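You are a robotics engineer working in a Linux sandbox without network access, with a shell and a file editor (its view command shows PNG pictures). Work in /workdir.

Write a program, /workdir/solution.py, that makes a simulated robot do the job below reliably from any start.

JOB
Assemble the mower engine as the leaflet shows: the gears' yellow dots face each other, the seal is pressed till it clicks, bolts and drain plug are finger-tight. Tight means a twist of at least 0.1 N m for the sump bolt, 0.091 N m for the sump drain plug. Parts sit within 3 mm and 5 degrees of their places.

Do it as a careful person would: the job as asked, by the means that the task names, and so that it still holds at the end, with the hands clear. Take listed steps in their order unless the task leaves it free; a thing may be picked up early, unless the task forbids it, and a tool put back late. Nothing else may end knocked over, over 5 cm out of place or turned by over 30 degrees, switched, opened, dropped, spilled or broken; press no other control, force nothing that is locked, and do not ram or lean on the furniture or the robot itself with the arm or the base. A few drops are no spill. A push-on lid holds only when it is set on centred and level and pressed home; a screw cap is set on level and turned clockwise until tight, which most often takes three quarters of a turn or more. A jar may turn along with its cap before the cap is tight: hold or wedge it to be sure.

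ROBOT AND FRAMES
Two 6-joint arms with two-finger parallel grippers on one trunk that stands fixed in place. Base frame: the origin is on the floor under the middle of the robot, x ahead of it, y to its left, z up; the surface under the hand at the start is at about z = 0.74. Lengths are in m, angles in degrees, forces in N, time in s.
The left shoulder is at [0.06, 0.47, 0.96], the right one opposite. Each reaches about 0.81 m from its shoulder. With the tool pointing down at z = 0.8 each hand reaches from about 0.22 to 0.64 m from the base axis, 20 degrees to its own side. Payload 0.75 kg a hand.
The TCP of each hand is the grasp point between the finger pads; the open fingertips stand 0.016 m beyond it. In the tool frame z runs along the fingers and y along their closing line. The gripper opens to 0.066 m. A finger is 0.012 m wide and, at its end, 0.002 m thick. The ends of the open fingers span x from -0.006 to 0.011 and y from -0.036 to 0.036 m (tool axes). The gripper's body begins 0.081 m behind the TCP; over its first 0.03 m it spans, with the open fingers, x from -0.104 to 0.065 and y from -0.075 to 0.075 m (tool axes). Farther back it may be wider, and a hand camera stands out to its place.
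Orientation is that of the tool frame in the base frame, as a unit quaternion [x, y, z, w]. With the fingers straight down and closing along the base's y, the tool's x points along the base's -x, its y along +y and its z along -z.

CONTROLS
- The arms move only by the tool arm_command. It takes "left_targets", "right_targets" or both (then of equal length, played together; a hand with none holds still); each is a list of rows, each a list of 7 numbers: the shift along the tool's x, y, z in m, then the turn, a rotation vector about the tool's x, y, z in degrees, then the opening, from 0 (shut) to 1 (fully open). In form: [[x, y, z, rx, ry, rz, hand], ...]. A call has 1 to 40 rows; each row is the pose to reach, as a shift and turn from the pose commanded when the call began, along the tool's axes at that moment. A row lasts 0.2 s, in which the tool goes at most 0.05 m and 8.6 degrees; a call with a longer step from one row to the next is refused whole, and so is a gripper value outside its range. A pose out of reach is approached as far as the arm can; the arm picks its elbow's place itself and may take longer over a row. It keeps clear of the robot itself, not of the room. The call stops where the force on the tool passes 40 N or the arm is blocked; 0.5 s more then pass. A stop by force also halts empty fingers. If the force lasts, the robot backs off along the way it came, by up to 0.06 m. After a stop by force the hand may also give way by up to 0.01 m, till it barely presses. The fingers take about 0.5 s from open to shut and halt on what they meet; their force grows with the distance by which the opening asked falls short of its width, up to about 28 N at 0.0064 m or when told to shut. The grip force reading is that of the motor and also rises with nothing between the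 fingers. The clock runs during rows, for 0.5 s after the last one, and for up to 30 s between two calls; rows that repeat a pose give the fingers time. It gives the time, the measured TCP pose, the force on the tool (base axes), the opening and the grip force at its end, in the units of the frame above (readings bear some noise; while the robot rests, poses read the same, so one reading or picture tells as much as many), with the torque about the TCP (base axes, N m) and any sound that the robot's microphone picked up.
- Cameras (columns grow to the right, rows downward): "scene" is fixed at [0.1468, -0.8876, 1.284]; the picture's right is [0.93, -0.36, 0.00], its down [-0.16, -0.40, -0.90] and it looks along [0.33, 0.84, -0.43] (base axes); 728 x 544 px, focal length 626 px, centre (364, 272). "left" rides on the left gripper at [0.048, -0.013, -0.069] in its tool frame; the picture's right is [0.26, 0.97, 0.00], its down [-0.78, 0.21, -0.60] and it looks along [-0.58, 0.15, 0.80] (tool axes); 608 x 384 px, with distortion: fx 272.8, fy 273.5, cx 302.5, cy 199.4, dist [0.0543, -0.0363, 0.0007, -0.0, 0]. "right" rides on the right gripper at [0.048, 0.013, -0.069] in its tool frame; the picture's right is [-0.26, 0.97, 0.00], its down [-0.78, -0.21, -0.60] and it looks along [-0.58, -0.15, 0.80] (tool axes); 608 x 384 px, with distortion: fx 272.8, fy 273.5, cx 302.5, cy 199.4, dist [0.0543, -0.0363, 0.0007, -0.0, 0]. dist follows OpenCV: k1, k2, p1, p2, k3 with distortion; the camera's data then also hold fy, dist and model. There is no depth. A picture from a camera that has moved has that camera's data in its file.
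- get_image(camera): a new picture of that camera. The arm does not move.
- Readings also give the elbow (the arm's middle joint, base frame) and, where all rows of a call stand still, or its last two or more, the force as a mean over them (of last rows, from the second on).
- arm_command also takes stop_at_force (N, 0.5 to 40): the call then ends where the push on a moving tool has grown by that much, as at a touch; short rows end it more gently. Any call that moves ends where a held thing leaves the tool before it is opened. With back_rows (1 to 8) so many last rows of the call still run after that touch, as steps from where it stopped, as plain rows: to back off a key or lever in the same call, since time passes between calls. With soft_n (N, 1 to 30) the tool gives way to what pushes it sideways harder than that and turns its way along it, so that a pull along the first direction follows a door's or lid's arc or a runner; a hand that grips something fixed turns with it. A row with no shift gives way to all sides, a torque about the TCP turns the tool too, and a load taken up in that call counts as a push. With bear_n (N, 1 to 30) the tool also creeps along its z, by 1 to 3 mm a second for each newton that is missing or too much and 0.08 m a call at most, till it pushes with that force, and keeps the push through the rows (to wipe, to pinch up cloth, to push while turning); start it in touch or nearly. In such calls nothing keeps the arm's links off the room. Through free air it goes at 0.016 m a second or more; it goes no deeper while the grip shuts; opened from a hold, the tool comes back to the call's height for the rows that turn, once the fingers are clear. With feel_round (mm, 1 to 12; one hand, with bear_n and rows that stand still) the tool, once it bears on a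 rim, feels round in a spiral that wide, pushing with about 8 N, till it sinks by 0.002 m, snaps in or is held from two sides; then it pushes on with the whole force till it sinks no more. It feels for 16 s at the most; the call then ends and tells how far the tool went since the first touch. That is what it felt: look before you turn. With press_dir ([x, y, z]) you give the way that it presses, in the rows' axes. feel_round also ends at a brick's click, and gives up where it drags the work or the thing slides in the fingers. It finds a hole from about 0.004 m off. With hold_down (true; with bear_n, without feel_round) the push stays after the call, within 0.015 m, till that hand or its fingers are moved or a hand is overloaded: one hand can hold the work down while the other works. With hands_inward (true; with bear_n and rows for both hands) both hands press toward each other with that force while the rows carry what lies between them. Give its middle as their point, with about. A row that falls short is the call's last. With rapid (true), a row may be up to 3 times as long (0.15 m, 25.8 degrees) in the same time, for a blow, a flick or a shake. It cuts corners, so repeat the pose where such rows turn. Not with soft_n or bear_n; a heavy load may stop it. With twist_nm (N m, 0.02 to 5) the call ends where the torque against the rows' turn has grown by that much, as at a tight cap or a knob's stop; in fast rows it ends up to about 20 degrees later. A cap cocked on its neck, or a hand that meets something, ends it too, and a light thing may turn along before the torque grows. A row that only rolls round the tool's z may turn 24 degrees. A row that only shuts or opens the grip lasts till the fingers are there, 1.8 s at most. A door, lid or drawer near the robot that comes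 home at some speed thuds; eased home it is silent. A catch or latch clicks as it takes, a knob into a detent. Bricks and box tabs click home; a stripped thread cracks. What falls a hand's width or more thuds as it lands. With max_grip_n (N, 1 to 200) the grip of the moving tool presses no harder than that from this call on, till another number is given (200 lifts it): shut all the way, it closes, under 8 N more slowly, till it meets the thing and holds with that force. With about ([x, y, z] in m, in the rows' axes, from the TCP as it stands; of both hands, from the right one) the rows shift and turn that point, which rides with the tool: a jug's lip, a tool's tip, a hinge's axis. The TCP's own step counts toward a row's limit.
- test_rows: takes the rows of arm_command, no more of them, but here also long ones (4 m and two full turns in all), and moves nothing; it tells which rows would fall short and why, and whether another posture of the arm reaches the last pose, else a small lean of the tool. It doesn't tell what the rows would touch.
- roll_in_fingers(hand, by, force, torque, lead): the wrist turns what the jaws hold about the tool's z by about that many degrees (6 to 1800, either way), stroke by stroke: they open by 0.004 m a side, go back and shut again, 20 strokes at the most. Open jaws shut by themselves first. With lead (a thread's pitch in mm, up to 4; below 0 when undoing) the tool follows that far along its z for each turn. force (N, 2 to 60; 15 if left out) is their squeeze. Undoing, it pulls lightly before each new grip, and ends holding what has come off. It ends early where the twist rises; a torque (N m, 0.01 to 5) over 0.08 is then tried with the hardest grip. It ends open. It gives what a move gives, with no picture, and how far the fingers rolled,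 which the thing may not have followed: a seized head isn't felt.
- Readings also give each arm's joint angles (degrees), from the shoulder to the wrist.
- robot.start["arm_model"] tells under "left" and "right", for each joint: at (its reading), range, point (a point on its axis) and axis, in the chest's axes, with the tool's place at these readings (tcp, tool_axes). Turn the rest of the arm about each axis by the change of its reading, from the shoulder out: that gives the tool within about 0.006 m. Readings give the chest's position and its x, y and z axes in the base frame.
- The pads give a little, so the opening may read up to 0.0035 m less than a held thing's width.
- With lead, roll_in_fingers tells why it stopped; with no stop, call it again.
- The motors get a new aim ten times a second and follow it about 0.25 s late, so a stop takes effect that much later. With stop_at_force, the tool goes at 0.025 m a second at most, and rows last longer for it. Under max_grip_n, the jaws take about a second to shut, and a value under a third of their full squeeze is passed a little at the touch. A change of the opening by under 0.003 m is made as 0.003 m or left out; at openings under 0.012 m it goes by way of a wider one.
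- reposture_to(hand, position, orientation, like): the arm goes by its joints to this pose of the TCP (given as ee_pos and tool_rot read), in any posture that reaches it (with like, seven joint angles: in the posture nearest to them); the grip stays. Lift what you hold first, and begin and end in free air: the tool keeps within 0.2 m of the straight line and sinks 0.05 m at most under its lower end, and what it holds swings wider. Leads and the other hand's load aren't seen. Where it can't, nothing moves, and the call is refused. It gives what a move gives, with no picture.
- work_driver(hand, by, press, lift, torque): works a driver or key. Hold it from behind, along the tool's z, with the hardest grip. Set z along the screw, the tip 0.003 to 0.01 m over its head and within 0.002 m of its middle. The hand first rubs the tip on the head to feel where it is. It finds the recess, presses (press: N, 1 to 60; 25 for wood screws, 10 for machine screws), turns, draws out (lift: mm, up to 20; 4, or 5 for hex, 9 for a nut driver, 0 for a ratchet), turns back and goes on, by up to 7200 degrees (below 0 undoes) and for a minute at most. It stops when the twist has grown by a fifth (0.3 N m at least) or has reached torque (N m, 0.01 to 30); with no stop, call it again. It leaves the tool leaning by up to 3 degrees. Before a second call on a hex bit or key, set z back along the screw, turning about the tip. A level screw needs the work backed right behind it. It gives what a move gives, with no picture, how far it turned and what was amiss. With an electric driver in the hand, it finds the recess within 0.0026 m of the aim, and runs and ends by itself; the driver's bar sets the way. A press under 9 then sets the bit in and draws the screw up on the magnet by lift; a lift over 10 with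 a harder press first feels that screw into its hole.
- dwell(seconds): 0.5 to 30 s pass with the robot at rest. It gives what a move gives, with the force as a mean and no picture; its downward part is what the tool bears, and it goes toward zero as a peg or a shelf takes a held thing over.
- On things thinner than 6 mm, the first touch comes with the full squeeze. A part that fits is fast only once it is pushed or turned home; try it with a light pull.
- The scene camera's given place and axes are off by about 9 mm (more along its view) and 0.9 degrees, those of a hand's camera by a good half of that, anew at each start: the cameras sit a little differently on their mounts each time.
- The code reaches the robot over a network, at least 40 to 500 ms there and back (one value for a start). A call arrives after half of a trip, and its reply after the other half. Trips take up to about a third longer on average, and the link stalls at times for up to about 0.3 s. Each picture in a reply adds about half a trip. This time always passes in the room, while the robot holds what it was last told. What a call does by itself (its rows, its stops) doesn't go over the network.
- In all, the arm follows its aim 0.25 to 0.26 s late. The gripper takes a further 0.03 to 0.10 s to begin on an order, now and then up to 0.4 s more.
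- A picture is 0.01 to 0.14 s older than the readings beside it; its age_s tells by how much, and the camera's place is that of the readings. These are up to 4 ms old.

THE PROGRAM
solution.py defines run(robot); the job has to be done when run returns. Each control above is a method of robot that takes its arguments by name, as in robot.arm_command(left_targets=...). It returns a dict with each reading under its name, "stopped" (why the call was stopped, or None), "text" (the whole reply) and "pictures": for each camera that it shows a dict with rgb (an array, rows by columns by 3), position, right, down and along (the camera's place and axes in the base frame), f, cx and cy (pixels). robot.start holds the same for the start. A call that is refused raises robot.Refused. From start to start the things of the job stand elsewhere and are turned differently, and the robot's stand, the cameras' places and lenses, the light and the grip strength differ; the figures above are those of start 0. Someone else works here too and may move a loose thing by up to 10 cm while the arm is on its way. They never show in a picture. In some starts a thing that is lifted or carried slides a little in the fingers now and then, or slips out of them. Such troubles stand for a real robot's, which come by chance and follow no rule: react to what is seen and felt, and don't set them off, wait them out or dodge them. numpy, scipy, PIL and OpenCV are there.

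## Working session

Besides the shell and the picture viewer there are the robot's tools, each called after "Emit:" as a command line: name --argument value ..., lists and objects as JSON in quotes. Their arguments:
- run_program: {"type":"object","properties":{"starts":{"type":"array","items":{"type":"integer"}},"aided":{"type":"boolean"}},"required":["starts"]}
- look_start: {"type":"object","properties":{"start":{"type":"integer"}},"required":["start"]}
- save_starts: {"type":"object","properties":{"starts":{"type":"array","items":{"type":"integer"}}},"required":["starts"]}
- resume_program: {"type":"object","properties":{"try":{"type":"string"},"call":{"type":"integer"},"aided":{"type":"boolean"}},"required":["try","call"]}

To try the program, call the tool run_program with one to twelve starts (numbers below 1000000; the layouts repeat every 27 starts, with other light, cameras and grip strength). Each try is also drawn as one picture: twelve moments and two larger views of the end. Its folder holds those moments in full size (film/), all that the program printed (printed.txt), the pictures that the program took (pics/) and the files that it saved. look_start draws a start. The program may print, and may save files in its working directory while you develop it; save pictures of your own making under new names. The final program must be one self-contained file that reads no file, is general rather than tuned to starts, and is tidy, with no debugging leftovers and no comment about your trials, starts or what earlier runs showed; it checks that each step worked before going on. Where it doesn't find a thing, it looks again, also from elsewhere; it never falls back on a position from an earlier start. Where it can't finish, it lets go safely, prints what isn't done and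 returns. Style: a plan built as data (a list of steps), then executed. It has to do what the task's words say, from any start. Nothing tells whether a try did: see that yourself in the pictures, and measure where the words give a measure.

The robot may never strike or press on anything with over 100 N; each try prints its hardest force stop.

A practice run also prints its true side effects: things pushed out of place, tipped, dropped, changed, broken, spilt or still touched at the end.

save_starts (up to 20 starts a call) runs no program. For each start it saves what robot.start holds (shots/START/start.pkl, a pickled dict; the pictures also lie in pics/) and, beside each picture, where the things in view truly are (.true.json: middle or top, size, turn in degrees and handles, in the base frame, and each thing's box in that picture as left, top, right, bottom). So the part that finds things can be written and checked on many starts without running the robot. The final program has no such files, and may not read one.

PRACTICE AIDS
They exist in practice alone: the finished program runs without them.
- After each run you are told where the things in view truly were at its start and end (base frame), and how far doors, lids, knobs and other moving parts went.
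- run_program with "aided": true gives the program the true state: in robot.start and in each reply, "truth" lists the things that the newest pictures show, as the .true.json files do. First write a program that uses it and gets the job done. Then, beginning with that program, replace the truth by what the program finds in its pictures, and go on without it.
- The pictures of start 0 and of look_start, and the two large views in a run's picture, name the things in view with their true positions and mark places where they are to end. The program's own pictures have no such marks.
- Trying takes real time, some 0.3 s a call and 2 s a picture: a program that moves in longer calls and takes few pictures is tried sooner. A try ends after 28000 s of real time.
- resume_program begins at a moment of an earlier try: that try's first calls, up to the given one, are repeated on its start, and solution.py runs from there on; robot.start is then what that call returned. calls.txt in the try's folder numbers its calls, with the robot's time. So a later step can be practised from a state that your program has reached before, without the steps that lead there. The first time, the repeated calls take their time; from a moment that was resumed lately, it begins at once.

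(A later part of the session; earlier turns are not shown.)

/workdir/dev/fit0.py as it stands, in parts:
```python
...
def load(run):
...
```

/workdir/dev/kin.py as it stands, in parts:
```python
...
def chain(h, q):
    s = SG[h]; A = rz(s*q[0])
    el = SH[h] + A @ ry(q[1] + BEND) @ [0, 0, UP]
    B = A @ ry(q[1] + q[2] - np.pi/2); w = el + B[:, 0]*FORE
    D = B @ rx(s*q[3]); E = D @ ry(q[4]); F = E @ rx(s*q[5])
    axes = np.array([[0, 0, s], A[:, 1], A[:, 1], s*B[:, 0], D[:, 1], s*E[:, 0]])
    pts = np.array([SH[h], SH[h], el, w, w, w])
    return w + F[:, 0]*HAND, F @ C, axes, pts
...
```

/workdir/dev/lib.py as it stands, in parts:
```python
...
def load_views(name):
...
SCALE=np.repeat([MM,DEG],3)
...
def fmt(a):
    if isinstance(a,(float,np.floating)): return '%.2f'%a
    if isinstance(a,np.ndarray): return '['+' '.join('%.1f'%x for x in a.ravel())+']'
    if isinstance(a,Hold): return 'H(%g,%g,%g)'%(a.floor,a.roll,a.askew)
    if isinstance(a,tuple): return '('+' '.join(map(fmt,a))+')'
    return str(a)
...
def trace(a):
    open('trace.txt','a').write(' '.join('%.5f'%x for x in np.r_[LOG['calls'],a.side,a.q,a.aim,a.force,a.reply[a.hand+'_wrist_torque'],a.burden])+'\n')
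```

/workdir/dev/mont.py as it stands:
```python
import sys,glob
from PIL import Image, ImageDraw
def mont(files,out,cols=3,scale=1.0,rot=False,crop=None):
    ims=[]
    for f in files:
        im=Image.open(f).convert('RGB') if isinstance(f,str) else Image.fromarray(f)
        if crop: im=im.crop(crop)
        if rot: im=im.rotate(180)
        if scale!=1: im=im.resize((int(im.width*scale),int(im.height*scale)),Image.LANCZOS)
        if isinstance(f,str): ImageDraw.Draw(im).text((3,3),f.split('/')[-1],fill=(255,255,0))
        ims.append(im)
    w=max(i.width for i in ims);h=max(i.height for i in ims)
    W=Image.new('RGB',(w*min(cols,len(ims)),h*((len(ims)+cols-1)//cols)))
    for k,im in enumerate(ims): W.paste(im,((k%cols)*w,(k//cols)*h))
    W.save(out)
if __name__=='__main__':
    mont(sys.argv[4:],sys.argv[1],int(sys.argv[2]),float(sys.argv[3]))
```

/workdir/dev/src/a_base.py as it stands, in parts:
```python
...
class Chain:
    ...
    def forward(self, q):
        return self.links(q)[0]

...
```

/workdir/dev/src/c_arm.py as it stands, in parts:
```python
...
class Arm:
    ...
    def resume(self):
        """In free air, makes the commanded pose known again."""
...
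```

```bash
cd /workdir/dev/src; cat g_find.py; cat ../lib.py; cat ../sol.sh ../lg.sh
```

```text
# ---------------------------------------------------------------------------- finding things

# Chromas against that of the bench, and how widely each strays.
GREY, BLUE, GREEN = (-0.24, -0.25, 0.13), (-0.85, -0.72, 0.4), (-0.7, 0.12, 0.3)
YELLOW, RED, WOODEN = (-0.05, 0.52, 0.2), (0.3, -0.2, 0.3), (-0.03, 0.08, 0.2)

# How a kind looks: its colour, how many times it repeats in a turn (0: round), the leans (degrees)
# at which it comes to rest, the score of its edges when it fits, and the radius (mm) of its dot.
Looks = namedtuple('Looks', 'colour repeats leans score dot', defaults=(0,))
LOOKS = {
    'crankcase': Looks(GREY, 1, (0,), 0.78), 'leaflet': Looks(GREY, 1, (0,), 0.7), 'cover': Looks(GREY, 1, (0,), 0.78),
    'gasket': Looks(GREEN, 1, (0,), 0.83), 'camshaft': Looks(GREY, 1, (0, 49.5, 126), 0.55, 34),
    'pulley': Looks(YELLOW, 0, (0,), 0.79), 'bearing': Looks(RED, 0, (0,), 0.85), 'washer': Looks(YELLOW, 0, (0,), 0.88),
    'sleeve': Looks(BLUE, 0, (0, 90), 0.8), 'timing gear': Looks(GREY, 1, (0,), 0.55, 16.6), 'seal': Looks(GREY, 0, (0,), 0.86),
    'governor gear': Looks(GREY, 2, (0,), 0.45), 'plug': Looks(YELLOW, 6, (0, 104, 55), 0.58),
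    'rack': Looks(WOODEN, 1, (0,), 0.85), 'gasket stand': Looks(WOODEN, 2, (0,), 0.75), 'washer stand': Looks(WOODEN, 2, (0,), 0.65),
    'bolt': Looks(GREY, 6, (82,), 0.58), 'dowel': Looks(GREY, 0, (0, 90), 0.65),
}
FIXTURES = ('crankcase', 'leaflet', 'rack', 'gasket stand', 'washer stand')
EVERYTHING = [*LOOKS, 'bolt', 'bolt', 'bolt', 'dowel']


def likeness(tint, colour):
    return np.exp(-((tint[..., 0] - colour[0]) ** 2 + (tint[..., 1] - colour[1]) ** 2) / (2 * colour[2] ** 2))


def set_on_bench(thing):
    """The thing, turned as it is, resting on the bench with its middle over the origin."""
    return thing.at(shifted(thing.T, [*-thing.middle[:2], BENCH - thing.points(3000)[:, 2].min()]))


class Plan:
    """The bench from above, layer by layer: the level edges and the colours that the pictures agree on."""

    def __init__(self, views, corner, size):
        self.views, self.corner, self.shape = views, np.array(corner), np.round(np.divide(size, 2 * MM)).astype(int) * 2
        self.layers, self.open = {}, np.ones(self.shape, np.float32)

    def cells(self, points):
        return np.round((points[..., :2] - self.corner) / MM).astype(np.int32)

    def bench(self):
        """The corners of the bench's top."""
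        wood = (cv2.blur(self.layer(0)[..., 2], (9, 9)) > -0.07) & np.any(self.layer(0) != 0, -1)
        _, patches, sizes, _ = cv2.connectedComponentsWithStats(cv2.morphologyEx(np.uint8(wood), cv2.MORPH_OPEN, np.ones((31, 31))))
        areas = np.r_[0, sizes[1:, cv2.CC_STAT_AREA]]
        cells = np.argwhere((areas > areas.max() / 5)[patches])
        return self.corner + cv2.boxPoints(cv2.minAreaRect(cells.astype(np.float32))) * MM

    def restrict(self, outline, inside):
        """From now on looks only well inside a convex outline, or well outside it."""
        mask = cv2.fillConvexPoly(np.zeros(self.shape, np.uint8), cv2.convexHull(self.cells(outline)[:, ::-1].copy()), 1)
        self.open *= mask if inside else 1 - cv2.dilate(mask, np.ones((7, 7)))

    def layer(self, height, cell=1):
        """Edges as vectors of twice their angle, and tints, at this many millimetres."""
        if (height, cell) not in self.layers:
            self.layers[height, cell] = self.gather(height) if cell == 1 else \
                cv2.GaussianBlur(self.layer(height), (0, 0), 1.2)[::cell, ::cell] * np.float32([2, 2, 1, 1])
        return self.layers[height, cell]

    def gather(self, height):
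        total = np.zeros((*self.shape, 5), np.float32)
        for view in self.views:
            over = view.eye[2] - BENCH - height * MM
            first, last = (np.clip((view.eye[:2] + k * over - self.corner) / MM, 0, self.shape).astype(int) for k in (-1.3, 1.3))
            if (last - first).min() < 8:
                continue
            corner = self.corner + first * MM
            top, valid = view.plan_view(corner, last - first, MM, BENCH + height * MM)
            smooth = cv2.GaussianBlur(np.sqrt(top + np.float32(6)) @ Sighting.BLEND.T, (0, 0), 0.7)
            dx, dy = (cv2.Sobel(smooth, cv2.CV_32F, k, 1 - k, scale=1 / 8) for k in (0, 1))
            xx, xy, yy = (np.einsum('ijk,ijk->ij', a, b) for a, b in ((dx, dx), (dx, dy), (dy, dy)))
            x, y = (((corner[k] - view.eye[k] + np.arange((last - first)[k]) * MM) / over) ** 2 for k in (0, 1))
            weight = (valid / (1 + x[:, None] + y) ** 3 / over ** 2).astype(np.float32)
            share = weight / (xx + yy + 0.1)
            total[first[0]:last[0], first[1]:last[1]] += np.dstack(
                [(yy - xx) * share, -2 * xy * share, view.tint(top)[..., :2] * weight[..., None], weight])
        return total[..., :4] / (total[..., 4:] + 0.1)

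    def match(self, thing, cell):
        """How well a thing's edges and colour fit with it over each cell instead of over the origin."""
        half = int(thing.radius / MM / cell) + 8

        def stamp(points, values):
            kernel = np.zeros((2 * half + 1,) * 2, np.float32)
            np.add.at(kernel, tuple(np.round(points[:, :2] / MM / cell).astype(int).T + half), values)
            return kernel

        def layer_of(points):
            return int(np.median(points[:, 2] - BENCH) / MM / 4 + 0.5) * 4

        points, along = thing.shape.outline(carry(inverse(thing.T), thing.middle + UP))
        points, along = carry(thing.T, points), along @ thing.T[:3, :3].T
        height = layer_of(points)
        near = np.abs(points[:, 2] - BENCH - height * MM) < 6 * MM
        layer, angle = self.layer(height, cell), 2 * bearing(along[near].T)
        body = thing.points(20000)
        inside = (stamp(body[np.abs(body[:, 2] - BENCH - height * MM) < 10 * MM], 1) > 0).astype(np.float32)
        whole = (stamp(body, 1) > 0).astype(np.float32)
        around = cv2.dilate(whole, np.ones((3, 3)), iterations=5) - cv2.dilate(whole, np.ones((3, 3)))
        colour = LOOKS[thing.kind].colour
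        terms = [(likeness(layer[..., 2:], colour) * (colour is not WOODEN), inside / inside.sum() - 0.8 * around / around.sum()),
                 (layer[..., 0], stamp(points[near], np.cos(angle) / len(angle))),
                 (layer[..., 1], stamp(points[near], np.sin(angle) / len(angle)))]
        mask = self.open[::cell, ::cell]
        return mask * sum(cv2.filter2D(image * mask, -1, kernel, borderType=cv2.BORDER_CONSTANT) for image, kernel in terms)

    def guesses(self, kind, tilt, known):
        """The likeliest poses of a kind at one lean, apart from where known things are."""
        looks, size = LOOKS[kind], Thing(kind, pose()).radius
        cell = 2 if size > 30 * MM else 1
        whole = 2 * np.pi / (1 if tilt else looks.repeats) if tilt or (looks.repeats and not looks.dot and size > 20 * MM) else 1e-3
        trials = [set_on_bench(Thing(kind, pose(rotation=rot_z(turn) @ rot_y(tilt))))
                  for turn in np.arange(0, whole, np.clip(4 * MM / size, 2.5 * DEG, 15 * DEG))]
        best, which = -1.0, 0
        for i, trial in enumerate(trials):
            score = self.match(trial, cell)
            best, which = np.maximum(best, score), np.where(score > best, i, which)
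        peaks = np.argwhere((best == cv2.dilate(best, np.ones((13, 13)))) & (best > 0.1))
        for peak in peaks[np.argsort(-best[tuple(peaks.T)])]:
            trial, place = trials[which[tuple(peak)]], self.corner + peak * cell * MM
            if overlap(trial.at(shifted(trial.T, [*place, 0 if kind in FIXTURES else 14 * MM])), known) < 0.3:
                yield trial.at(shifted(trial.T, [*place, 0]))


def overlap(thing, others):
    """The share of a thing that lies in others."""
    points = thing.points(150)
    inside = np.zeros(len(points), bool)
    for other in others:
        if other is not thing and norm(other.middle - thing.middle) < other.radius + thing.radius:
            inside |= other.holds(points)
    return inside.mean()


def tints(points, sights, others):
    """The mean tint at each of these points, and which of them are seen."""
    total, count = np.zeros((len(points), 3)), np.zeros(len(points))
    for s in sights:
        seen = visible(points, s.view, others)
        total[seen] += s.view.tint(sample(s.view.rgb, s.view.project(points[seen])))
        count += seen
    return total / np.maximum(count, 1)[:, None], count > 0


def spun(T, angle):
    return T @ pose(rotation=rot_z(angle))


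def face_dot(thing, sights, others):
    """Turns a gear's pose so that its dot lies on the yellow one."""
    turns = np.arange(0, 360, 2) * DEG
    ring = np.c_[circle(LOOKS[thing.kind].dot * MM, count=180), np.full(180, thing.shape.faces[:, 2].min() + MM)]
    tint, seen = tints(carry(thing.T, ring), sights, others)
    yellow = np.clip(tint[:, 1] - np.median(tint[seen, 1]) - 0.15, 0, None) * seen if seen.any() else 0 * turns
    peak = turns[(yellow + np.roll(yellow, 1) + np.roll(yellow, -1)).argmax()]
    near = wrap(turns - peak)
    weight = yellow * (np.abs(near) < 4.5 / LOOKS[thing.kind].dot)
    return spun(thing.T, peak + (weight @ near) / (weight.sum() + 1e-9)), yellow.max() > 0.1


def rate(thing, sights, others):
    """About 1 for a thing whose edges and colour the pictures show."""
    looks = LOOKS[thing.kind]
    body = thing.shape.faces if lean(thing.T) < 0.3 else thing.shape.cloud[::len(thing.shape.cloud) // 150 | 1]
    tint, seen = tints(carry(thing.T, body) + 0.5 * MM * UP, sights, [o for o in others if o is not thing])
    colour = likeness(tint[seen], looks.colour).mean() if seen.any() else 0.0
    thing.parts = search([thing.T], sights)[1], colour  #dev
    return search([thing.T], sights)[1] / looks.score * min(1.0, 0.3 + colour / (0.7 if looks.colour is not RED else 0.5))


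def fit(thing, views, others, reach=4 * MM, rises=(0,), respin=True):
    """The thing where the pictures show it, within reach of where it is thought to be."""
    looks, fitted = LOOKS[thing.kind], thing.at(thing.T)
    others = [o for o in others if o is not thing]
    lying, grain = lean(thing.T) > 20 * DEG, max(MM, reach / 5)
    sights = sightings(fitted, views, others, reach + max(rises) + thing.radius / 5)
    if not sights:
        return fitted
    poses = [fitted.T]
    if lying or (looks.repeats and not looks.dot and thing.radius > 20 * MM):
        poses = [turned(fitted.T, rot_z(k * grain / thing.radius), thing.middle) for k in range(-3, 4)]
    if respin and looks.dot:
        poses = [spun(T, k * 0.6 / looks.dot) for T in poses for k in range(-3, 5)][::3 if lying else 2]
    fitted.T, _ = search(poses, sights, lattice(reach, grain, rises), grain)
    dotted = True
    for _ in range(2):
        if respin and looks.dot:
            fitted.T, dotted = face_dot(fitted, sights, others)
        elif respin and looks.repeats > 1 and looks.colour is not WOODEN:
            turns = np.arange(0, 360 / looks.repeats, 12) * DEG
            fitted.T, _ = search([spun(fitted.T, turn) for turn in turns], sights, lattice(MM, MM))
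        sights = sightings(fitted, views, others)
        raised = len(sights) > 1 and (lying or fitted.T[2, 3] > BENCH + MM)
        likely = freedom((2, 2, 1.5 if raised else 0.2), (2, 2, 3) if raised else (0, 0, 3 * bool(looks.repeats)))
        if lying and looks.repeats:
            likely = np.vstack([likely, np.r_[0, 0, 0, fitted.T[:3, 2] * 4 * DEG]])
        fitted.T = refine(fitted.T, sights, likely)
    fitted.score = rate(fitted, sights, others) * (1.0 if dotted else 0.7)
    return fitted


def find(plan, kind, count, known):
    """The best fitting things of a kind, best first, that do not lie in known things or in each other."""
    size = Thing(kind, pose()).radius
    fits, found = [], []
    for tilt in LOOKS[kind].leans:
        for guess in itertools.islice(plan.guesses(kind, tilt * DEG, known), count + (3 if size > 80 * MM else 7)):
            thing = fit(guess, plan.views, known)
            if kind not in FIXTURES and (thing.score < 0.93 or overlap(thing, known) > 0.1):
                fits.append(fit(guess, plan.views, known, rises=np.arange(0, 25, 2) * MM))
                fits[-1].score *= 0.95
            fits.append(thing)
            found = []
            for thing in sorted(fits, key=lambda t: -t.score):
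                if overlap(thing, known + found) < 0.3 and not any(other.surrounds(thing.middle) for other in known + found):
                    found.append(thing)
            if sum(thing.score > 0.85 for thing in found) >= count:
                return found
    return found


def stand_under(gasket):
    return Thing('gasket stand', pose([*carry(gasket.T, [3 * MM, -25 * MM, 0])[:2], BENCH], rot_z(bearing(gasket.T[:, 0]))))


def find_all(views, kinds, known, bench=None, corner=(0.2, -0.7), size=(0.72, 1.4)):
    """Things of these kinds beside the known ones, and the bench's outline."""
    plan, found = Plan(views, corner, size), []
    bench = plan.bench() if bench is None else bench
    plan.restrict(bench + unit(bench - bench.mean(0)) * 12 * MM, inside=True)
    for kind in sorted(set(kinds), key=list(LOOKS).index):
        for leaflet in (thing for thing in known + found if thing.kind == 'leaflet'):
            plan.restrict(leaflet.points(20000), inside=False)
        count = list(kinds).count(kind)
        if kind == 'gasket stand':
            fits = [fit(stand_under(thing), views, known + found) for thing in found if thing.kind == 'gasket']
        else:
            fits = find(plan, kind, count, known + found)
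        report(kind, count, fits)  #dev
        found += [thing for thing in fits[:count] if thing.score > (0.65 if kind in FIXTURES else 0.55)]
    return found, bench
"""dev loader: execs the src parts into this module"""
import glob as _g, os as _os, sys, pickle, time
for _f in sorted(_g.glob('/workdir/dev/src/*.py')):
    exec(compile(open(_f).read(), _f, 'exec'))
np.set_printoptions(precision=2, suppress=True, linewidth=220)
sys.path.insert(0, '/workdir/dev')
from mont import mont
class FakeRobot:
    def __init__(s, start): s.start = start
def dump_views(views, arms, name, **more):
    out = []
    for v in views:
        d = dict(v.__dict__); d['arm'] = v.arm.hand; out.append({k: x for k, x in d.items() if not k.startswith('_')})
    pickle.dump(dict(views=out, arms={a.hand: dict(errors=a.errors, mount=a.mount, **({'tips': a.tips, 'wood': a.wood})) for a in arms}, **more), open(name, 'wb'))
def load_views(name):
    D = pickle.load(open(name, 'rb'))
    R = FakeRobot(pickle.load(open('/workdir/shots/0/start.pkl', 'rb')))
    A = {h: Arm(R, h) for h in ('left', 'right')}
    for h, a in A.items(): a.__dict__.update(D['arms'][h])
    V = []
    for d in D['views']:
        v = View.__new__(View); v.__dict__.update(d); v.arm = A[d['arm']]; V.append(v)
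    for a in A.values():
        if a.wood is None and any(v.arm is a for v in V): a.wood = wood_colour([v for v in V if v.arm is a])
    return A, V, D
def overlay(v, things, p, half, n=300, gamma=.7, others=()):
    """crop around p with the things' visible edges drawn"""
    uv0=v.project(np.array(p,float));r=half/((p-v.eye)@v.T[:3,2])*v.focal[0];k=n/(2*r)
    M=np.array([[k,0,n/2-k*uv0[0]],[0,k,n/2-k*uv0[1]]]);im=cv2.warpAffine(v.rgb,M,(n,n),flags=cv2.INTER_CUBIC)
    im=(255*(im/255)**gamma).astype(np.uint8)
    for t in things:
        s=Sighting(t,v,[o for o in list(things)+list(others) if o is not t],0)
        for u in v.project(carry(t.T,s.points))@M[:,:2].T+M[:,2]:
            if abs(u).max()<5000: cv2.circle(im,tuple(int(x) for x in np.round(u*8)),6,(255,0,255),-1,cv2.LINE_AA,3)
    return im

NAMES={'timing gear':'timing gear','camshaft':'camshaft','governor gear':'governor gear','governor sleeve':'sleeve','thrust washer':'washer','ball bearing':'bearing','dowel pin':'dowel','sump gasket':'gasket','sump cover':'cover','drive pulley':'pulley','oil seal':'seal','sump drain plug':'plug','sump bolt':'bolt'}
def all_truth(n):
    import json
    out=[]
    for f in _g.glob('/workdir/shots/%d/pics/*.true.json'%(n%27)):
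        t=json.load(open(f))
        for e in (t if isinstance(t,list) else t['things']):
            if e['name'] in NAMES and not any(o['name']==e['name'] and norm(np.subtract(o['centre'],e['centre']))<.004 for o in out): out.append(e)
    return out

def report(kind,count,F): pass
def load_shop(n,robot=None):
    A,V,D=load_views(f'/workdir/data/s{n}.pkl');K,bench=pickle.load(open(f'/workdir/data/k{n}.pkl','rb'))
    S=Shop(robot or A['left'].robot)
    for a in S.arms: a.__dict__.update(D['arms'][a.hand]); a.wood=A[a.hand].wood
    S.things=[Thing(*k) for k in K if not(n==2 and k[0]=='gasket stand')];S.bench=bench
    return S
SCALE=np.repeat([MM,DEG],3)
LOG=dict(calls=0,t=0,n=0,robot=None)
def fmt(a):
    if isinstance(a,(float,np.floating)): return '%.2f'%a
    if isinstance(a,np.ndarray): return '['+' '.join('%.1f'%x for x in a.ravel())+']'
    if isinstance(a,Hold): return 'H(%g,%g,%g)'%(a.floor,a.roll,a.askew)
    if isinstance(a,tuple): return '('+' '.join(map(fmt,a))+')'
    return str(a)
def note(*a,view=None,things=()):
    tag=''
    if view is not None:
        LOG['n']+=1;tag=' #%d'%LOG['n'];_os.makedirs('v',exist_ok=True)
        d={k:x for k,x in view.__dict__.items() if k not in('hidden',)};d['arm']=view.arm.hand;d['wood']=view.arm.wood
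        pickle.dump((d,[(t.kind,t.T) for t in things],a[0]),open('v/%d.pkl'%LOG['n'],'wb'))
    open('log.txt','a').write('%4d %5.0f '%(LOG['calls'],LOG['t'])+' '.join(map(fmt,a))+tag+'\n')
class Spy:
    """counts calls, logs stops and sounds"""
    def __init__(s,robot): s.r=robot;s.start=robot.start;s.Refused=robot.Refused;LOG['robot']=s;s.truth=None
    def __getattr__(s,name):
        def call(**k):
            try: r=getattr(s.r,name)(**k)
            except s.Refused as e: note('REFUSED',name,str(e)[:200]);raise
            LOG['calls']+=1;LOG['t']=r.get('t',LOG['t']);s.truth=r.get('truth') or s.truth
            for key in r:
                if (key=='stopped' or key not in s.start and 'mean' not in key and key!='truth') and r[key] and 'torque grew' not in str(r[key]) and 'allow a turn' not in key and 'stopped in' not in key and 'so far' not in key: note(key.upper(),r[key])
            open('texts.txt','a').write('--- %d %s\n%s\n'%(LOG['calls'],name,r['text'] if name!='get_image' else ''))
            return r
        return call
class _A: pass
def load_note(run,n):
    d,th,tag=pickle.load(open(_g.glob('/workdir/runs/%s/v/%d.pkl'%(run,n))[0],'rb'));v=View.__new__(View);v.__dict__.update(d);v.arm=_A();v.arm.wood=d['wood'];v.arm.hand=d['arm']
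    v.hide([carry(v.tool,c) for c in finger_corners(v.width)]);return v,[Thing(*t) for t in th],tag
def start_number(): return int(_os.getcwd().split('start')[-1])
def save_state(S,name):
    keys=('errors','tips','wood','mount','aim','sure','opening','leads','q','width')
    pickle.dump(dict(arms=[{k:getattr(a,k) for k in keys} for a in S.arms],things=[(t.kind,t.T,S.mounted.index(t)+1 if t in S.mounted else 0) for t in S.things],bench=S.bench,calls=LOG['calls'],surveys=S.surveys),open(name,'wb'))
def load_state(name,robot):
    D=pickle.load(open(name,'rb'));S=Shop(FakeRobot(pickle.load(open('/workdir/shots/0/start.pkl','rb'))));S.robot=robot;S.bench=D['bench'];LOG['calls']=D['calls'];S.surveys=D.get('surveys',1)
    for a,d in zip(S.arms,D['arms']): a.__dict__.update(d);a.robot=robot
    for k,T,m in sorted(D['things'],key=lambda e:e[2]):
        S.things.append(Thing(k,T))
        if m: S.mounted.append(S.things[-1])
    return S
def keep(S,views):
    dump_views(views,S.arms,'survey%d.pkl'%S.surveys)
    pickle.dump(([(k.kind,k.T,k.score) for k in S.things],S.bench),open('known%d.pkl'%S.surveys,'wb'))
def drive(robot,state=None,steps=range(17)):
    """dev driver: from a saved state (resume), the saved survey of this start, or a new survey"""
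    import traceback
    n=start_number()
    if state: S=load_state('/workdir/runs/%s.pkl'%state,Spy(robot))
    elif _os.path.exists('/workdir/data/k%d.pkl'%n):
        S=load_shop(n,Spy(robot));S.surveys=1
        for a in S.arms: a.resume(); a.swing(station(a,*PARK))
    else:
        S=Shop(Spy(robot));S.get_ready();note('ready',len(S.things),*[(t.kind,t.score) for t in S.things if t.score<.85])
    for i in steps:
        note('=====',i,PLAN[i].kind);save_state(S,'s%d.pkl'%i)
        try: S.carry_out(i,PLAN[i])
        except Exception as e: note('FAIL',traceback.format_exc()[-500:]);print('failed',i,PLAN[i].kind,e);return S
    note('===== end');save_state(S,'s%d.pkl'%(i+1));S.park(S.arms);return S
def trace(a):
    open('trace.txt','a').write(' '.join('%.5f'%x for x in np.r_[LOG['calls'],a.side,a.q,a.aim,a.force,a.reply[a.hand+'_wrist_torque'],a.burden])+'\n')
#!/bin/bash
# sol.sh 'python body of run'
cat > /workdir/solution.py <<X
import sys; sys.path.insert(0,'/workdir/dev')
import os; os.environ['OMP_NUM_THREADS']=os.environ['OPENBLAS_NUM_THREADS']='1'
from lib import *
def run(robot):
    $1
X
#!/bin/bash
# lg.sh RUN [from-step [to-step]] [grep -v pattern]
awk -v a=${2:-0} -v b=${3:-99} '/=====/{s=($4=="end")?99:$4} s>=a&&s<=b' /workdir/runs/$1*/log.txt | grep -v "JOINTS ALLOW\|torque grew" | grep -v "${4:-zzzz}" | sed 's/-0\.0\([] ]\)/0\1/g; s/ 0\.0\([] ]\)/ 0\1/g; s/\[0\.0 /[0 /; s/^ *//; s/^\([0-9]*\) *[0-9]* /\1 /' | cut -c1-${W:-140}
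```

```bash
cd /workdir/runs; grep -h " gauge " 03[5-9]*/log.txt 040*/log.txt | awk '{$1="";$2="";print}' | sed 's/-0\.0/0/g;s/ 0\.0/ 0/g' | sort | awk '{k=$2; if($3=="gear")k=$2; printf "%s;", $0} END{print ""}' | sed 's/ gauge //g; s/ #[0-9]*//g' | fold -w 4000 | head -c 5000; echo; grep -h -B3 -A2 "out of reach" 040_start3/texts.txt | cut -c1-260 | head -20
```

```text
 bearing [-0.1 0.8 28.2 -0.3 0.1 0] 0.97; bearing [0.1 -0.3 1.5 0 0 0] 1.07; bearing [0.2 -0.2 3.2 0 0 0] 1.06; bearing [0.2 0.5 1.6 -0.2 0.2 0] 1.06; bearing [0.2 0.5 3.4 -0.1 0.1 0] 1.08; bearing [0.3 0.4 25.5 -0.2 0.2 0] 0.97; bolt [-0.1 -0.3 5.5 -0.2 -0.1 19.8] 1.14; bolt [-0.1 0.1 7.5 -0.1 0 -0.1] 1.03; bolt [-0.3 0.1 6.4 0 0.1 -0.6] 1.07; bolt [-0.4 0.1 0.2 -0.1 0.1 11.5] 0.97; bolt [0 -0.1 6.7 0 0 18.8] 0.93; bolt [0 -0.2 -2.2 0 0 20.5] 1.09; bolt [0 -0.5 0.5 0 0 -0.1] 0.42; bolt [0 -0.8 1.4 0.2 -0.1 9.6] 0.97; bolt [0 0.2 -2.2 -0.2 0 -2.1] 0.95; bolt [0 0.5 -1.0 0 0 -2.2] 1.00; bolt [0.0 -0.1 6.4 0 0 -1.1] 1.12; bolt [0.0 -0.6 7.3 0 0 29.0] 0.92; bolt [0.0 0.3 0 0.2 0 9.4] 0.91; bolt [0.0 0.3 6.6 0.1 0.1 -1.6] 1.12; bolt [0.0 0.5 7.0 0 0 22.6] 1.11; bolt [0.1 -0.2 -0.6 -0.2 0.1 1.8] 0.95; bolt [0.1 0 6.3 0 0 1.2] 1.06; bolt [0.1 0.1 7.6 0 0.1 30.2] 1.06; bolt [0.1 0.5 0 0 0.1 9.1] 0.95; bolt [0.2 -0.3 5.3 -0.2 0.2 29.9] 1.17; bolt [0.2 -0.3 6.8 -0.2 0.3 41.9] 1.01; bolt [0.2 0.5 -0.1 0 0.1 20.0] 1.03; bolt [0.3 0.1 6.6 0 -0.1 0.1] 1.13; bolt [0.4 -0.2 6.0 0.1 0 -0.8] 0.94; bolt [0.5 -0.2 5.7 0.1 0 17.9] 0.95; bolt [0.5 -0.2 6.2 0.1 0 20.2] 1.04; bolt [0.5 0 6.1 0.1 -0.1 2.1] 1.07; bolt [0.5 0 6.2 -0.1 0 -1.1] 0.96; bolt [0.5 0.1 -1.1 -0.1 0 10.0] 1.13; bolt [0.6 0 6.4 -0.1 0 16.5] 1.12; bolt [0.6 0.2 6.0 -0.1 0.1 40.2] 1.05; bolt [0.6 0.2 6.0 -0.2 0.1 29.9] 1.21; camshaft [0 0 -0.4 -0.1 0.2 0.3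] 1.35; camshaft [0.1 0.1 0.1 -0.1 0 -0.1] 1.35; camshaft [0.1 0.4 -1.0 0 0.1 4.4] 0.80; camshaft [0.3 0 -0.3 0.1 -0.1 -2.2] 0.75; camshaft [0.4 0.1 -0.3 0.2 0.2 -2.0] 1.34; camshaft [0.8 -0.1 0.4 0.1 0.2 3.9] 1.35; cover [-0.1 0 -1.3 0 0.1 0.1] 1.04; cover [-0.2 0.5 0.4 -0.1 0 0.1] 0.96; dowel [-0.1 0.1 0.9 0.1 0 0] 1.17; dowel [-0.2 0.2 1.2 0.1 -0.1 0] 1.19; dowel [0.1 0.4 2.2 0 0.1 0] 1.09; dowel [0.4 0 -0.5 -0.1 0 0] 1.11; gasket [-0.4 0.5 0.3 -0.1 0.1 0.2] 0.98; gasket [0.4 -0.2 -2.8 -0.3 0 -0.4] 0.68; governor gear [-0.1 -0.1 0.7 0 -0.1 0.3] 1.54; governor gear [-0.3 0.3 -0.2 0.1 -0.2 0.2] 1.42; governor gear [0.1 0.1 -0.2 -0.1 -0.2 -1.0] 1.30; governor gear [0.5 0.7 0.4 0 0.2 0] 1.41; plug [-0.2 -0.4 7.3 -0.1 -0.1 0.2] 1.34; plug [-0.2 -0.5 7.3 0 0 0] 1.28; plug [-0.2 0 8.8 -0.1 0 -0.5] 1.29; plug [0 -0.3 0.4 -0.1 0.1 40.8] 1.29; plug [0.0 0 -0.2 0 0.1 21.7] 1.26; plug [0.1 0 8.9 0 0 26.6] 1.29; pulley [-0.5 -0.1 0.3 0.1 -0.3 0] 1.07; seal [-0.1 0.1 1.2 0 -0.1 0] 0.98; seal [-0.1 0.2 1.1 0 -0.1 0] 0.97; seal [-0.1 0.2 1.6 0 0 0] 1.00; seal [-0.1 0.6 2.2 0 0 0] 0.94; seal [-0.2 -0.1 2.3 0.1 -0.1 0] 0.96; seal [-0.2 0.1 1.2 0 -0.1 0] 0.95; seal [-0.3 -0.1 1.7 0 0 0] 1.00; seal [-0.4 -0.3 3.3 -0.1 -0.1 0] 0.94; seal [-0.4 0 2.6 -0.1 -0.1 0] 0.97; seal [-0.5 -0.2 1.7 0 -0.1 0] 0.95; seal [-0.5 -0.4 3.3 -0.1 -0.1 0] 0.93; seal [-0.6 -0.5 3.3 -0.1 -0.1 0] 0.91; seal [0.6 -0.1 1.9 0 0 0] 0.89; sleeve [-0.1 -0.2 0 0 0 0] 1.06; sleeve [0 0.4 0.8 0 0.1 0] 1.11; sleeve [0.1 0 -0.4 0 0.1 0] 1.13; sleeve [0.2 -0.2 0 -0.2 0.1 0] 1.06; timing gear [-0.3 0.4 2.1 0 -0.1 -0.9] 1.05; timing gear [0 0.7 0.4 -0.1 0 -0.2] 1.19; timing gear [0.2 -0.3 0 -0.1 0 -0.4] 1.15; timing gear [0.4 0.4 1.3 -0.1 0 0.1] 1.07; washer [-0.6 0.2 -2.0 0 0 0] 0.92; washer [-0.8 0.5 1.3 -0.1 0 0] 0.97; washer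 [0.3 0.2 1.7 0 0 0] 0.94;

left_finger_force: 0.2
left_joint angles: [42.1, 65.7, 0.0, 16.7, 2.1, 96.3, 58.5]
left_elbow: [0.2809, 0.27, 1.029]
left hand out of reach, approached as far as the arm can: row 1 (row 1: the arm is stretched; short by 0.005 m and 1.0 degrees)
right_ee_pos: [0.3251, -0.5193, 1.0305]
right_tool_rot: [0.001, 1.0, -0.004, 0.0]
```

```bash
cd /workdir/dev; sed -n 1,75p src/b_camera.py
```

```text
# ---------------------------------------------------------------------------- cameras

class View:
    """A picture with its camera's lens and pose."""

    def __init__(self, picture):
        self.rgb = np.ascontiguousarray(picture['rgb'], np.uint8)
        u, _, vt = np.linalg.svd(np.c_[picture['right'], picture['down'], picture['along']])
        self.T = pose(picture['position'], u @ vt)
        self.focal = np.array([picture['f'], picture.get('fy', picture['f'])], float) * 1.0027
        self.centre = np.array([picture['cx'] - 0.5, picture['cy']], float)
        self.dist = np.array(picture.get('dist', np.zeros(5)), float)
        self.arm = self.q = self.tool = self.width = self.hidden = None

    @property
    def eye(self):
        return self.T[:3, 3]

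    def project(self, points):
        c = (points - self.eye) @ self.T[:3, :3]
        z = np.maximum(c[..., 2], 1e-4)
        x, y = np.clip(c[..., 0] / z, -6, 6), np.clip(c[..., 1] / z, -6, 6)
        k1, k2, p1, p2, _ = self.dist
        r2 = np.minimum(x * x + y * y, 2.2)
        k = 1 + r2 * (k1 + k2 * r2)
        return np.stack([x * k + 2 * p1 * x * y + p2 * (r2 + 2 * x * x),
                         y * k + 2 * p2 * x * y + p1 * (r2 + 2 * y * y)], -1) * self.focal + self.centre

    def hide(self, bodies, margin=3):
        """Marks the pixels that these convex bodies, given by their corners, cover."""
        self.hidden = np.zeros(self.rgb.shape[:2], np.uint8)
        for corners in bodies:
            between = corners[:, None, None] + (corners[None] - corners[:, None])[:, :, None] * np.linspace(0, 1, 7)[:, None]
            ahead = between[(between - self.eye) @ self.T[:3, 2] > 0.01]
            cv2.fillConvexPoly(self.hidden, cv2.convexHull(np.round(self.project(ahead)).astype(np.int32)), 1)
        self.hidden = cv2.dilate(self.hidden, np.ones((2 * margin + 1,) * 2, np.uint8))

    def sees(self, uv, margin=2):
        """Which pixels lie in the picture and clear of the fingers."""
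        rows, cols = self.rgb.shape[:2]
        u, v = uv[..., 0], uv[..., 1]
        inside = (u > margin) & (v > margin) & (u < cols - 1 - margin) & (v < rows - 1 - margin)
        if self.hidden is not None:
            inside &= self.hidden[np.clip(v + 0.5, 0, rows - 1).astype(int), np.clip(u + 0.5, 0, cols - 1).astype(int)] == 0
        return inside

    def tint(self, rgb):
        """Brightness and chroma against those of the bench."""
        return log_colour(rgb) - self.arm.wood

    def plan_view(self, corner, shape, cell, height=BENCH):
        """The picture laid on a level plane, rows along x and columns along y, and where it is valid."""
        grid = np.empty((*shape, 3), np.float32)
        grid[..., 0] = (corner[0] + np.arange(shape[0]) * cell)[:, None]
        grid[..., 1] = (corner[1] + np.arange(shape[1]) * cell)[None]
        grid[..., 2] = height
        uv = self.project(grid).astype(np.float32)
        return cv2.remap(self.rgb, uv[..., 0], uv[..., 1], cv2.INTER_LINEAR), self.sees(uv)


def sample(image, uv):
    """The image's values at subpixel places."""
    flat = np.asarray(uv, np.float32).reshape(-1, 2)
    count = len(flat)
    flat = np.vstack([flat, np.zeros((-count % 512 if count else 512, 2), np.float32)]).reshape(-1, 512, 2)
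    values = cv2.remap(image, flat, None, cv2.INTER_LINEAR, borderMode=cv2.BORDER_REPLICATE)
    return values.reshape(-1, *image.shape[2:])[:count].reshape(*uv.shape[:-1], *image.shape[2:])


def log_colour(rgb):
    """Logs of the ratios of red to green and of green to blue, and of the brightness."""
    return np.log(np.asarray(rgb, np.float32) + 4) @ np.array([[1, 0, 0.3], [-1, 1, 0.5], [0, -1, 0.2]], np.float32)


# ---------------------------------------------------------------------------- calibration
```

```bash
cd /workdir; grep -n "out of reach" -B12 runs/040_start3/texts.txt | grep -- "---" | tail -3; grep -n "TROUBLE\|stand\|=====" runs/040_start3/log.txt | tail -22 | cut -c1-120
```

```text
26949---- 1531 arm_command
91: 198   314 TROUBLE the right arm was stopped on its way
111: 307   520 ===== 5 bearing
147: 381   622 ===== 6 dowel
173: 440   707 ===== 7 dowel
191: 471   751 ===== 8 gasket
205: 501   793 ===== 9 cover
301: 679  1237 TROUBLE the cover does not go in
361: 846  1728 ===== 10 bolt
386: 923  1825 stand left 0.12 0.00
395:1011  2009 ===== 11 bolt
409:1048  2065 stand right 3.41 6.00
418:1163  2270 ===== 12 bolt
450:1291  2402 TROUBLE the bolt does not go in
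488:1517  2742 stand left 1.47 4.00
492:1531  2767 TROUBLE the left arm is held up
493:1531  2767 stand left 1.47 4.00
502:1626  2950 ===== 13 bolt
521:1693  3033 TROUBLE the bolt does not show in its place
525:1764  3182 TROUBLE no hand can bring the bolt to its place
530:1836  3354 TROUBLE the bolt is not where it was
533:1907  3503 TROUBLE the bolt is not to be seen
537:1979  3672 TROUBLE the bolt is not where it was
```

```bash
cd /workdir; W=150 dev/lg.sh 040_start3 12 12 'measure\|over mouth\|bear\|sunk' | tail -14; W=150 dev/lg.sh 040_start3 4 4 'bear' | head -30; awk '$1>=1520 && $1<=1532 {printf "%d q ", $1; for(i=3;i<=8;i++) printf "%.1f ", $i*57.3; printf " aim "; for(i=9;i<=14;i++) printf "%.1f ", $i*57.3; printf " F %.0f %.0f %.0f\n", $15,$16,$17}' runs/040_start3/trace.txt
```

```text
1517 stand left 1.47 4.00
1519 gauge bolt [0 -0.6 7.3 0 0.0 29.0] 0.92 #184
1528 stroke 0 -119.48 11.90 [-2.0 2.4 -3.4] [-8.6 7.2 -0.9]
1531 LEFT HAND OUT OF REACH, APPROACHED AS FAR AS THE ARM CAN row 1 (row 1: the arm is stretched; short by 0.005 m and 1.0 degrees)
1531 TROUBLE the left arm is held up
1531 stand left 1.47 4.00
1534 gauge bolt [0.5 -0.2 6.2 0.1 0 20.2] 1.04 #185
1541 stroke 0 -119.50 12.20 [0.1 1.7 -1.0] [-2.3 1.5 -1.3]
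1561 stroke 6 -119.39 12.20 [-0.3 1.5 -0.3] [5.3 -5.8 3.8]
1588 stroke 12 -119.62 12.20 [0.1 1.1 -1.7] [0.1 -0.3 0.8]
1608 stroke 18 -119.42 12.50 [-0.1 -1.1 0.9] [8.3 -6.1 3.9]
1616 stroke 20 -54.40 11.90 [1.2 -0.8 -0.4] [-0.8 1.6 -0.3]
1622 stroke 21 0.09 11.90 [1.8 0.9 -1.6] [-0.9 1.2 2.3]
1626 gauge bolt [0 -0.2 -2.2 0 0 20.5] 1.09 #186
177 ===== 4 washer
177 pick washer right 1.37 H(-0.5,0,0) 20.00
179 recognise washer [-0.7 -0.1 0 0.0 0 0.0] 1.04 #39
193 at grip [-0.8 -0.1 -1.1 -0.1 0.8 0.5]
194 recognise washer [0.2 -0.2 0 0.0 0 0.0] 1.03 #40
195 shut 33.60 32.70 [2.6 0 0.3 -0.1 0.6 -0.3]
197 measure washer [-2.2 0.1 -0.2 0 -1.5 0] 0.98 33.60 #41
198 STOPPED stopped in row 17 (right hand): the held thing left the tool; the commanded pose is now the measured one
198 TROUBLE the right arm was stopped on its way
270 stock washer [0.4 -0.1 0.7] 0.08
270 stock bolt [0.4 0.2 0.7] 0.66
270 found (washer [518.2 136.2 740.9] 0.00 0.93) (bolt [451.8 163.4 746.4] 82.96 1.02)
270 pick washer left 0.40 H(-0.5,0,0) 10.00
272 recognise washer [-0.4 0.3 0.3 0 0.0 0] 0.98 #42
279 at grip [0.7 -0.4 -1.0 0.1 0.9 -0.2]
280 recognise washer [0.1 0.2 0 0.0 0 0.0] 0.90 #43
281 shut 33.90 32.70 [1.8 0 0.8 0.1 0.6 0.3]
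283 slid? 0.88 0.88 [1.7 0.2 -0.3 0.2 -1.1 0.1]
283 measure washer [1.6 0.2 0.1 0.2 -1.5 0.1] 0.88 33.60 #44
285 measure washer [0.3 0 -0.3 0.2 -0.9 0] 0.97 33.60 #45
292 over mouth [-0.1 0 0.4 -0.3 0.2 0] #46
293 sunk -3.83 [1.1 0.5 0 -0.4 0 0] [1.4 -1.7 2.0]
294 sunk -3.22 [1.3 0.3 0 -0.2 0.1 0] [0.6 -0.8 1.6]
299 over mouth [0.6 0.1 0.2 -0.1 0.5 0] #47
300 sunk -2.83 [-0.2 -1.0 0 0 0.5 -0.3] [0.6 -1.1 2.0]
301 sunk -2.15 [-1.0 -0.9 0 0 0.0 -0.1] [-5.8 6.5 0.8]
303 seated -2.01 [-0.6 -1.2 0 0.2 -0.2 -0.4] [0.6 -1.9 2.2] #48
307 gauge washer [-0.8 0.5 1.3 -0.1 0 0] 0.97 #49
1520 q 42.3 56.3 33.9 2.0 85.4 58.7  aim 42.8 51.8 38.1 1.6 82.9 59.8  F 11 -9 -0
1521 q 42.3 55.8 37.3 2.0 82.3 58.0  aim 42.8 52.0 40.3 1.6 80.3 58.9  F 8 -8 -1
1522 q 42.3 56.4 33.7 2.4 85.0 58.0  aim 42.6 54.1 36.5 1.9 82.9 59.2  F -8 8 -0
1523 q 42.3 57.4 32.8 2.5 85.8 58.3  aim 42.6 54.5 37.0 2.0 83.1 59.2  F -2 4 0
1524 q 42.3 58.2 31.5 2.7 86.9 57.9  aim 42.6 55.4 35.2 2.1 84.5 58.6  F -8 8 -1
1525 q 42.3 59.1 29.7 2.3 88.3 58.2  aim 42.5 56.1 33.8 1.9 85.6 59.0  F -8 7 -0
1526 q 42.2 59.4 28.9 2.4 88.9 57.9  aim 42.5 56.9 32.1 2.2 86.8 58.5  F -9 7 -1
1527 q 42.2 61.0 26.0 2.6 90.7 58.3  aim 42.5 57.2 31.5 2.4 87.3 59.0  F 2 -2 1
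1528 q 42.3 61.8 24.6 3.0 91.8 -61.2  aim 42.5 57.2 31.5 2.4 87.3 -61.1  F -9 7 -1
1529 q 42.3 62.1 25.7 3.0 91.0 58.0  aim 42.5 57.2 31.5 2.4 87.3 59.0  F -1 -0 -2
1530 q 42.1 64.9 16.9 2.4 96.2 58.5  aim 42.5 60.4 24.3 1.5 92.0 59.2  F -4 3 -0
1531 q 42.1 65.6 16.7 2.1 96.4 58.5  aim 42.4 63.0 20.4 2.6 94.8 58.5  F 2 -1 0
```

```bash
cd /workdir/dev; cat > t_drift.py <<'E'
from lib import *
R=np.loadtxt('/workdir/runs/%s/trace.txt'%sys.argv[1]);A=load_views('/workdir/data/s3.pkl')[0]
for a in A.values():
    r=R[R[:,1]==a.side];print(a.hand,len(r));n=int(sys.argv[2]) if len(sys.argv)>2 else 40
    for i in range(0,len(r),n):
        d=[];j=[]
        for x in r[i:i+n]:
            a.burden=x[20];q,aim=x[2:8],x[8:14];d.append(gap(a.chain.forward(q+a.sag(q)),a.chain.forward(aim))/SCALE);j.append((aim-q-a.sag(q))/DEG)
        print(int(r[i,0]),fmt(np.median(d,0)),fmt(np.median(j,0)),fmt(r[i:i+n,4].mean()/DEG))
E
OMP_NUM_THREADS=1 python t_drift.py 040_start3 50; grep -n "REFUSED\|STOPPED" ../runs/040_start3/log.txt | cut -c1-150
```

```text
left 867
2 [0.7 -0.1 -5.7 0.2 0.2 0.0] [-0.0 1.0 -0.4 -0.1 0.0 0.1] 65.28
311 [2.2 -1.2 -1.7 0.3 0.2 0.1] [-0.0 0.8 -1.4 -0.1 0.6 0.1] 48.68
368 [1.7 -0.7 -2.7 0.2 0.0 0.1] [-0.0 0.8 -0.8 -0.0 0.3 0.0] 75.83
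483 [2.9 -1.0 8.6 -0.2 -0.8 0.1] [-0.0 -0.5 -0.3 0.1 0.1 0.2] 65.25
542 [1.1 -0.6 -0.3 -0.3 0.1 0.4] [-0.0 0.3 -0.3 0.1 0.2 0.3] 70.89
599 [-0.2 -0.5 -1.0 0.2 0.5 0.3] [-0.0 0.4 -0.4 0.2 0.6 0.1] 72.91
658 [0.1 0.1 -3.8 -0.1 0.3 0.1] [-0.0 0.7 -0.5 0.1 0.2 0.0] 72.51
765 [4.2 -1.0 23.3 -0.5 -1.9 0.1] [-0.0 -2.0 -0.5 0.2 0.3 0.2] 63.88
818 [-0.0 -0.6 -1.1 0.0 0.4 0.1] [-0.1 0.3 -0.5 0.3 0.3 -0.1] 72.18
951 [0.6 -0.7 0.2 -0.1 0.2 -0.0] [-0.1 0.3 -0.5 0.2 0.3 -0.2] 70.77
1001 [-0.6 -0.5 -2.7 0.2 -0.2 0.2] [0.2 0.4 -0.3 -0.5 0.2 0.4] 74.06
1423 [-3.1 0.6 -1.8 0.2 -0.6 0.6] [0.4 0.1 1.1 -0.8 0.0 1.5] 52.07
1479 [-3.1 1.3 -1.4 0.0 -0.7 0.6] [0.3 -1.1 1.7 -0.8 -0.3 1.6] 44.67
1537 [1.1 -0.1 2.2 -0.2 -0.3 0.1] [-0.1 -0.1 -0.2 -0.0 -0.1 0.1] 41.48
1587 [0.0 -0.6 0.3 0.0 -0.1 -0.1] [0.0 -0.0 -0.1 -0.0 -0.2 0.0] 64.42
1641 [-0.7 -0.6 -0.9 0.1 -0.2 -0.1] [0.1 0.1 -0.0 -0.2 -0.0 0.2] 75.96
1707 [0.4 0.0 0.0 0.0 -0.1 0.1] [0.0 -0.0 -0.2 -0.0 -0.1 0.1] 79.93
1912 [0.6 -0.0 -1.7 0.1 -0.0 0.1] [0.1 0.3 -0.4 -0.1 0.0 -0.0] 77.76
right 664
4 [0.4 0.3 0.1 0.0 -0.1 -0.1] [-0.0 0.1 -0.1 0.1 -0.0 0.0] 73.99
68 [0.2 -0.8 -7.3 -0.5 0.4 -0.1] [-0.0 1.1 -0.3 0.0 0.2 0.0] 61.66
129 [0.6 -0.4 -0.2 -0.1 0.0 -0.2] [-0.1 0.2 -0.2 0.0 -0.0 0.1] 75.61
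193 [-0.1 0.0 -0.7 -0.1 0.0 -0.1] [0.0 0.3 -0.2 0.0 0.0 0.1] 86.97
454 [2.1 -0.5 -0.2 -0.2 -0.1 -0.2] [-0.1 0.3 -0.6 -0.2 0.2 0.1] 65.90
869 [3.3 0.2 1.8 -0.0 -0.3 -0.2] [-0.2 0.4 -1.0 -0.2 0.2 -0.3] 64.30
1019 [3.6 -1.3 2.6 0.0 -0.2 -0.5] [-0.3 0.1 -0.9 -0.0 0.3 -0.1] 72.75
1076 [4.1 -1.3 5.7 0.2 -0.4 -0.4] [-0.3 0.1 -1.2 -0.2 0.6 0.2] 40.18
1126 [3.3 -1.1 1.2 0.1 -0.1 -0.3] [-0.3 0.2 -0.6 -0.1 0.3 0.2] 49.89
1183 [0.8 0.3 1.5 0.2 -0.1 -0.1] [-0.1 0.1 -0.4 0.1 0.1 -0.0] 53.90
1241 [1.0 -0.4 -1.7 0.1 0.1 -0.0] [-0.2 0.1 -0.2 0.3 0.0 -0.3] 57.02
1299 [0.5 -0.3 -1.3 0.1 -0.1 -0.0] [-0.1 0.1 0.1 0.0 -0.1 -0.1] 84.27
1750 [1.5 -0.9 0.9 0.2 -0.2 -0.1] [-0.2 0.2 -0.3 0.1 0.1 -0.2] 81.70
1951 [1.6 -1.5 -0.3 0.2 -0.2 -0.1] [-0.3 -0.2 -0.3 0.1 0.0 -0.2] 77.95
90: 198   314 STOPPED stopped in row 17 (right hand): the held thing left the tool; the commanded pose is now the measured one
201: 496   788 STOPPED stopped in row 6 (left hand): the held thing left the tool; the commanded pose is now the measured one
```

```bash
cd /workdir
python - <<'E'
import json
t=json.load(open('/workdir/shots/4/pics/000_scene.true.json'));t=t if isinstance(t,list) else t['things']
print(t[0]);print(t[3]);print([e['name'] for e in t])
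E
cat dev/ed.py
```

```text
{'name': 'timing gear', 'centre': [0.26, -0.108, 0.747], 'size': [0.038, 0.038, 0.014], 'yaw': 165.0, 'tilt': 0, 'foot_top_z': [0.74, 0.754], 'box': [426, 270, 457, 293]}
{'name': 'governor sleeve', 'centre': [0.291, -0.554, 0.749], 'size': [0.012, 0.012, 0.018], 'yaw': 112.0, 'tilt': 0, 'foot_top_z': [0.74, 0.758], 'box': [460, 166, 467, 177]}
['timing gear', 'camshaft', 'governor gear', 'governor sleeve', 'thrust washer', 'ball bearing', 'dowel pin', 'dowel pin', 'sump gasket', 'sump cover', 'drive pulley', 'oil seal', 'sump drain plug', 'sump bolt', 'sump bolt', 'sump bolt']
def sub(f,a,b,n=1):
    f='/workdir/dev/src/'+f if '/' not in f else f
    s=open(f).read();assert s.count(a)>=1,(f,a);open(f,'w').write(s.replace(a,b,n))
```

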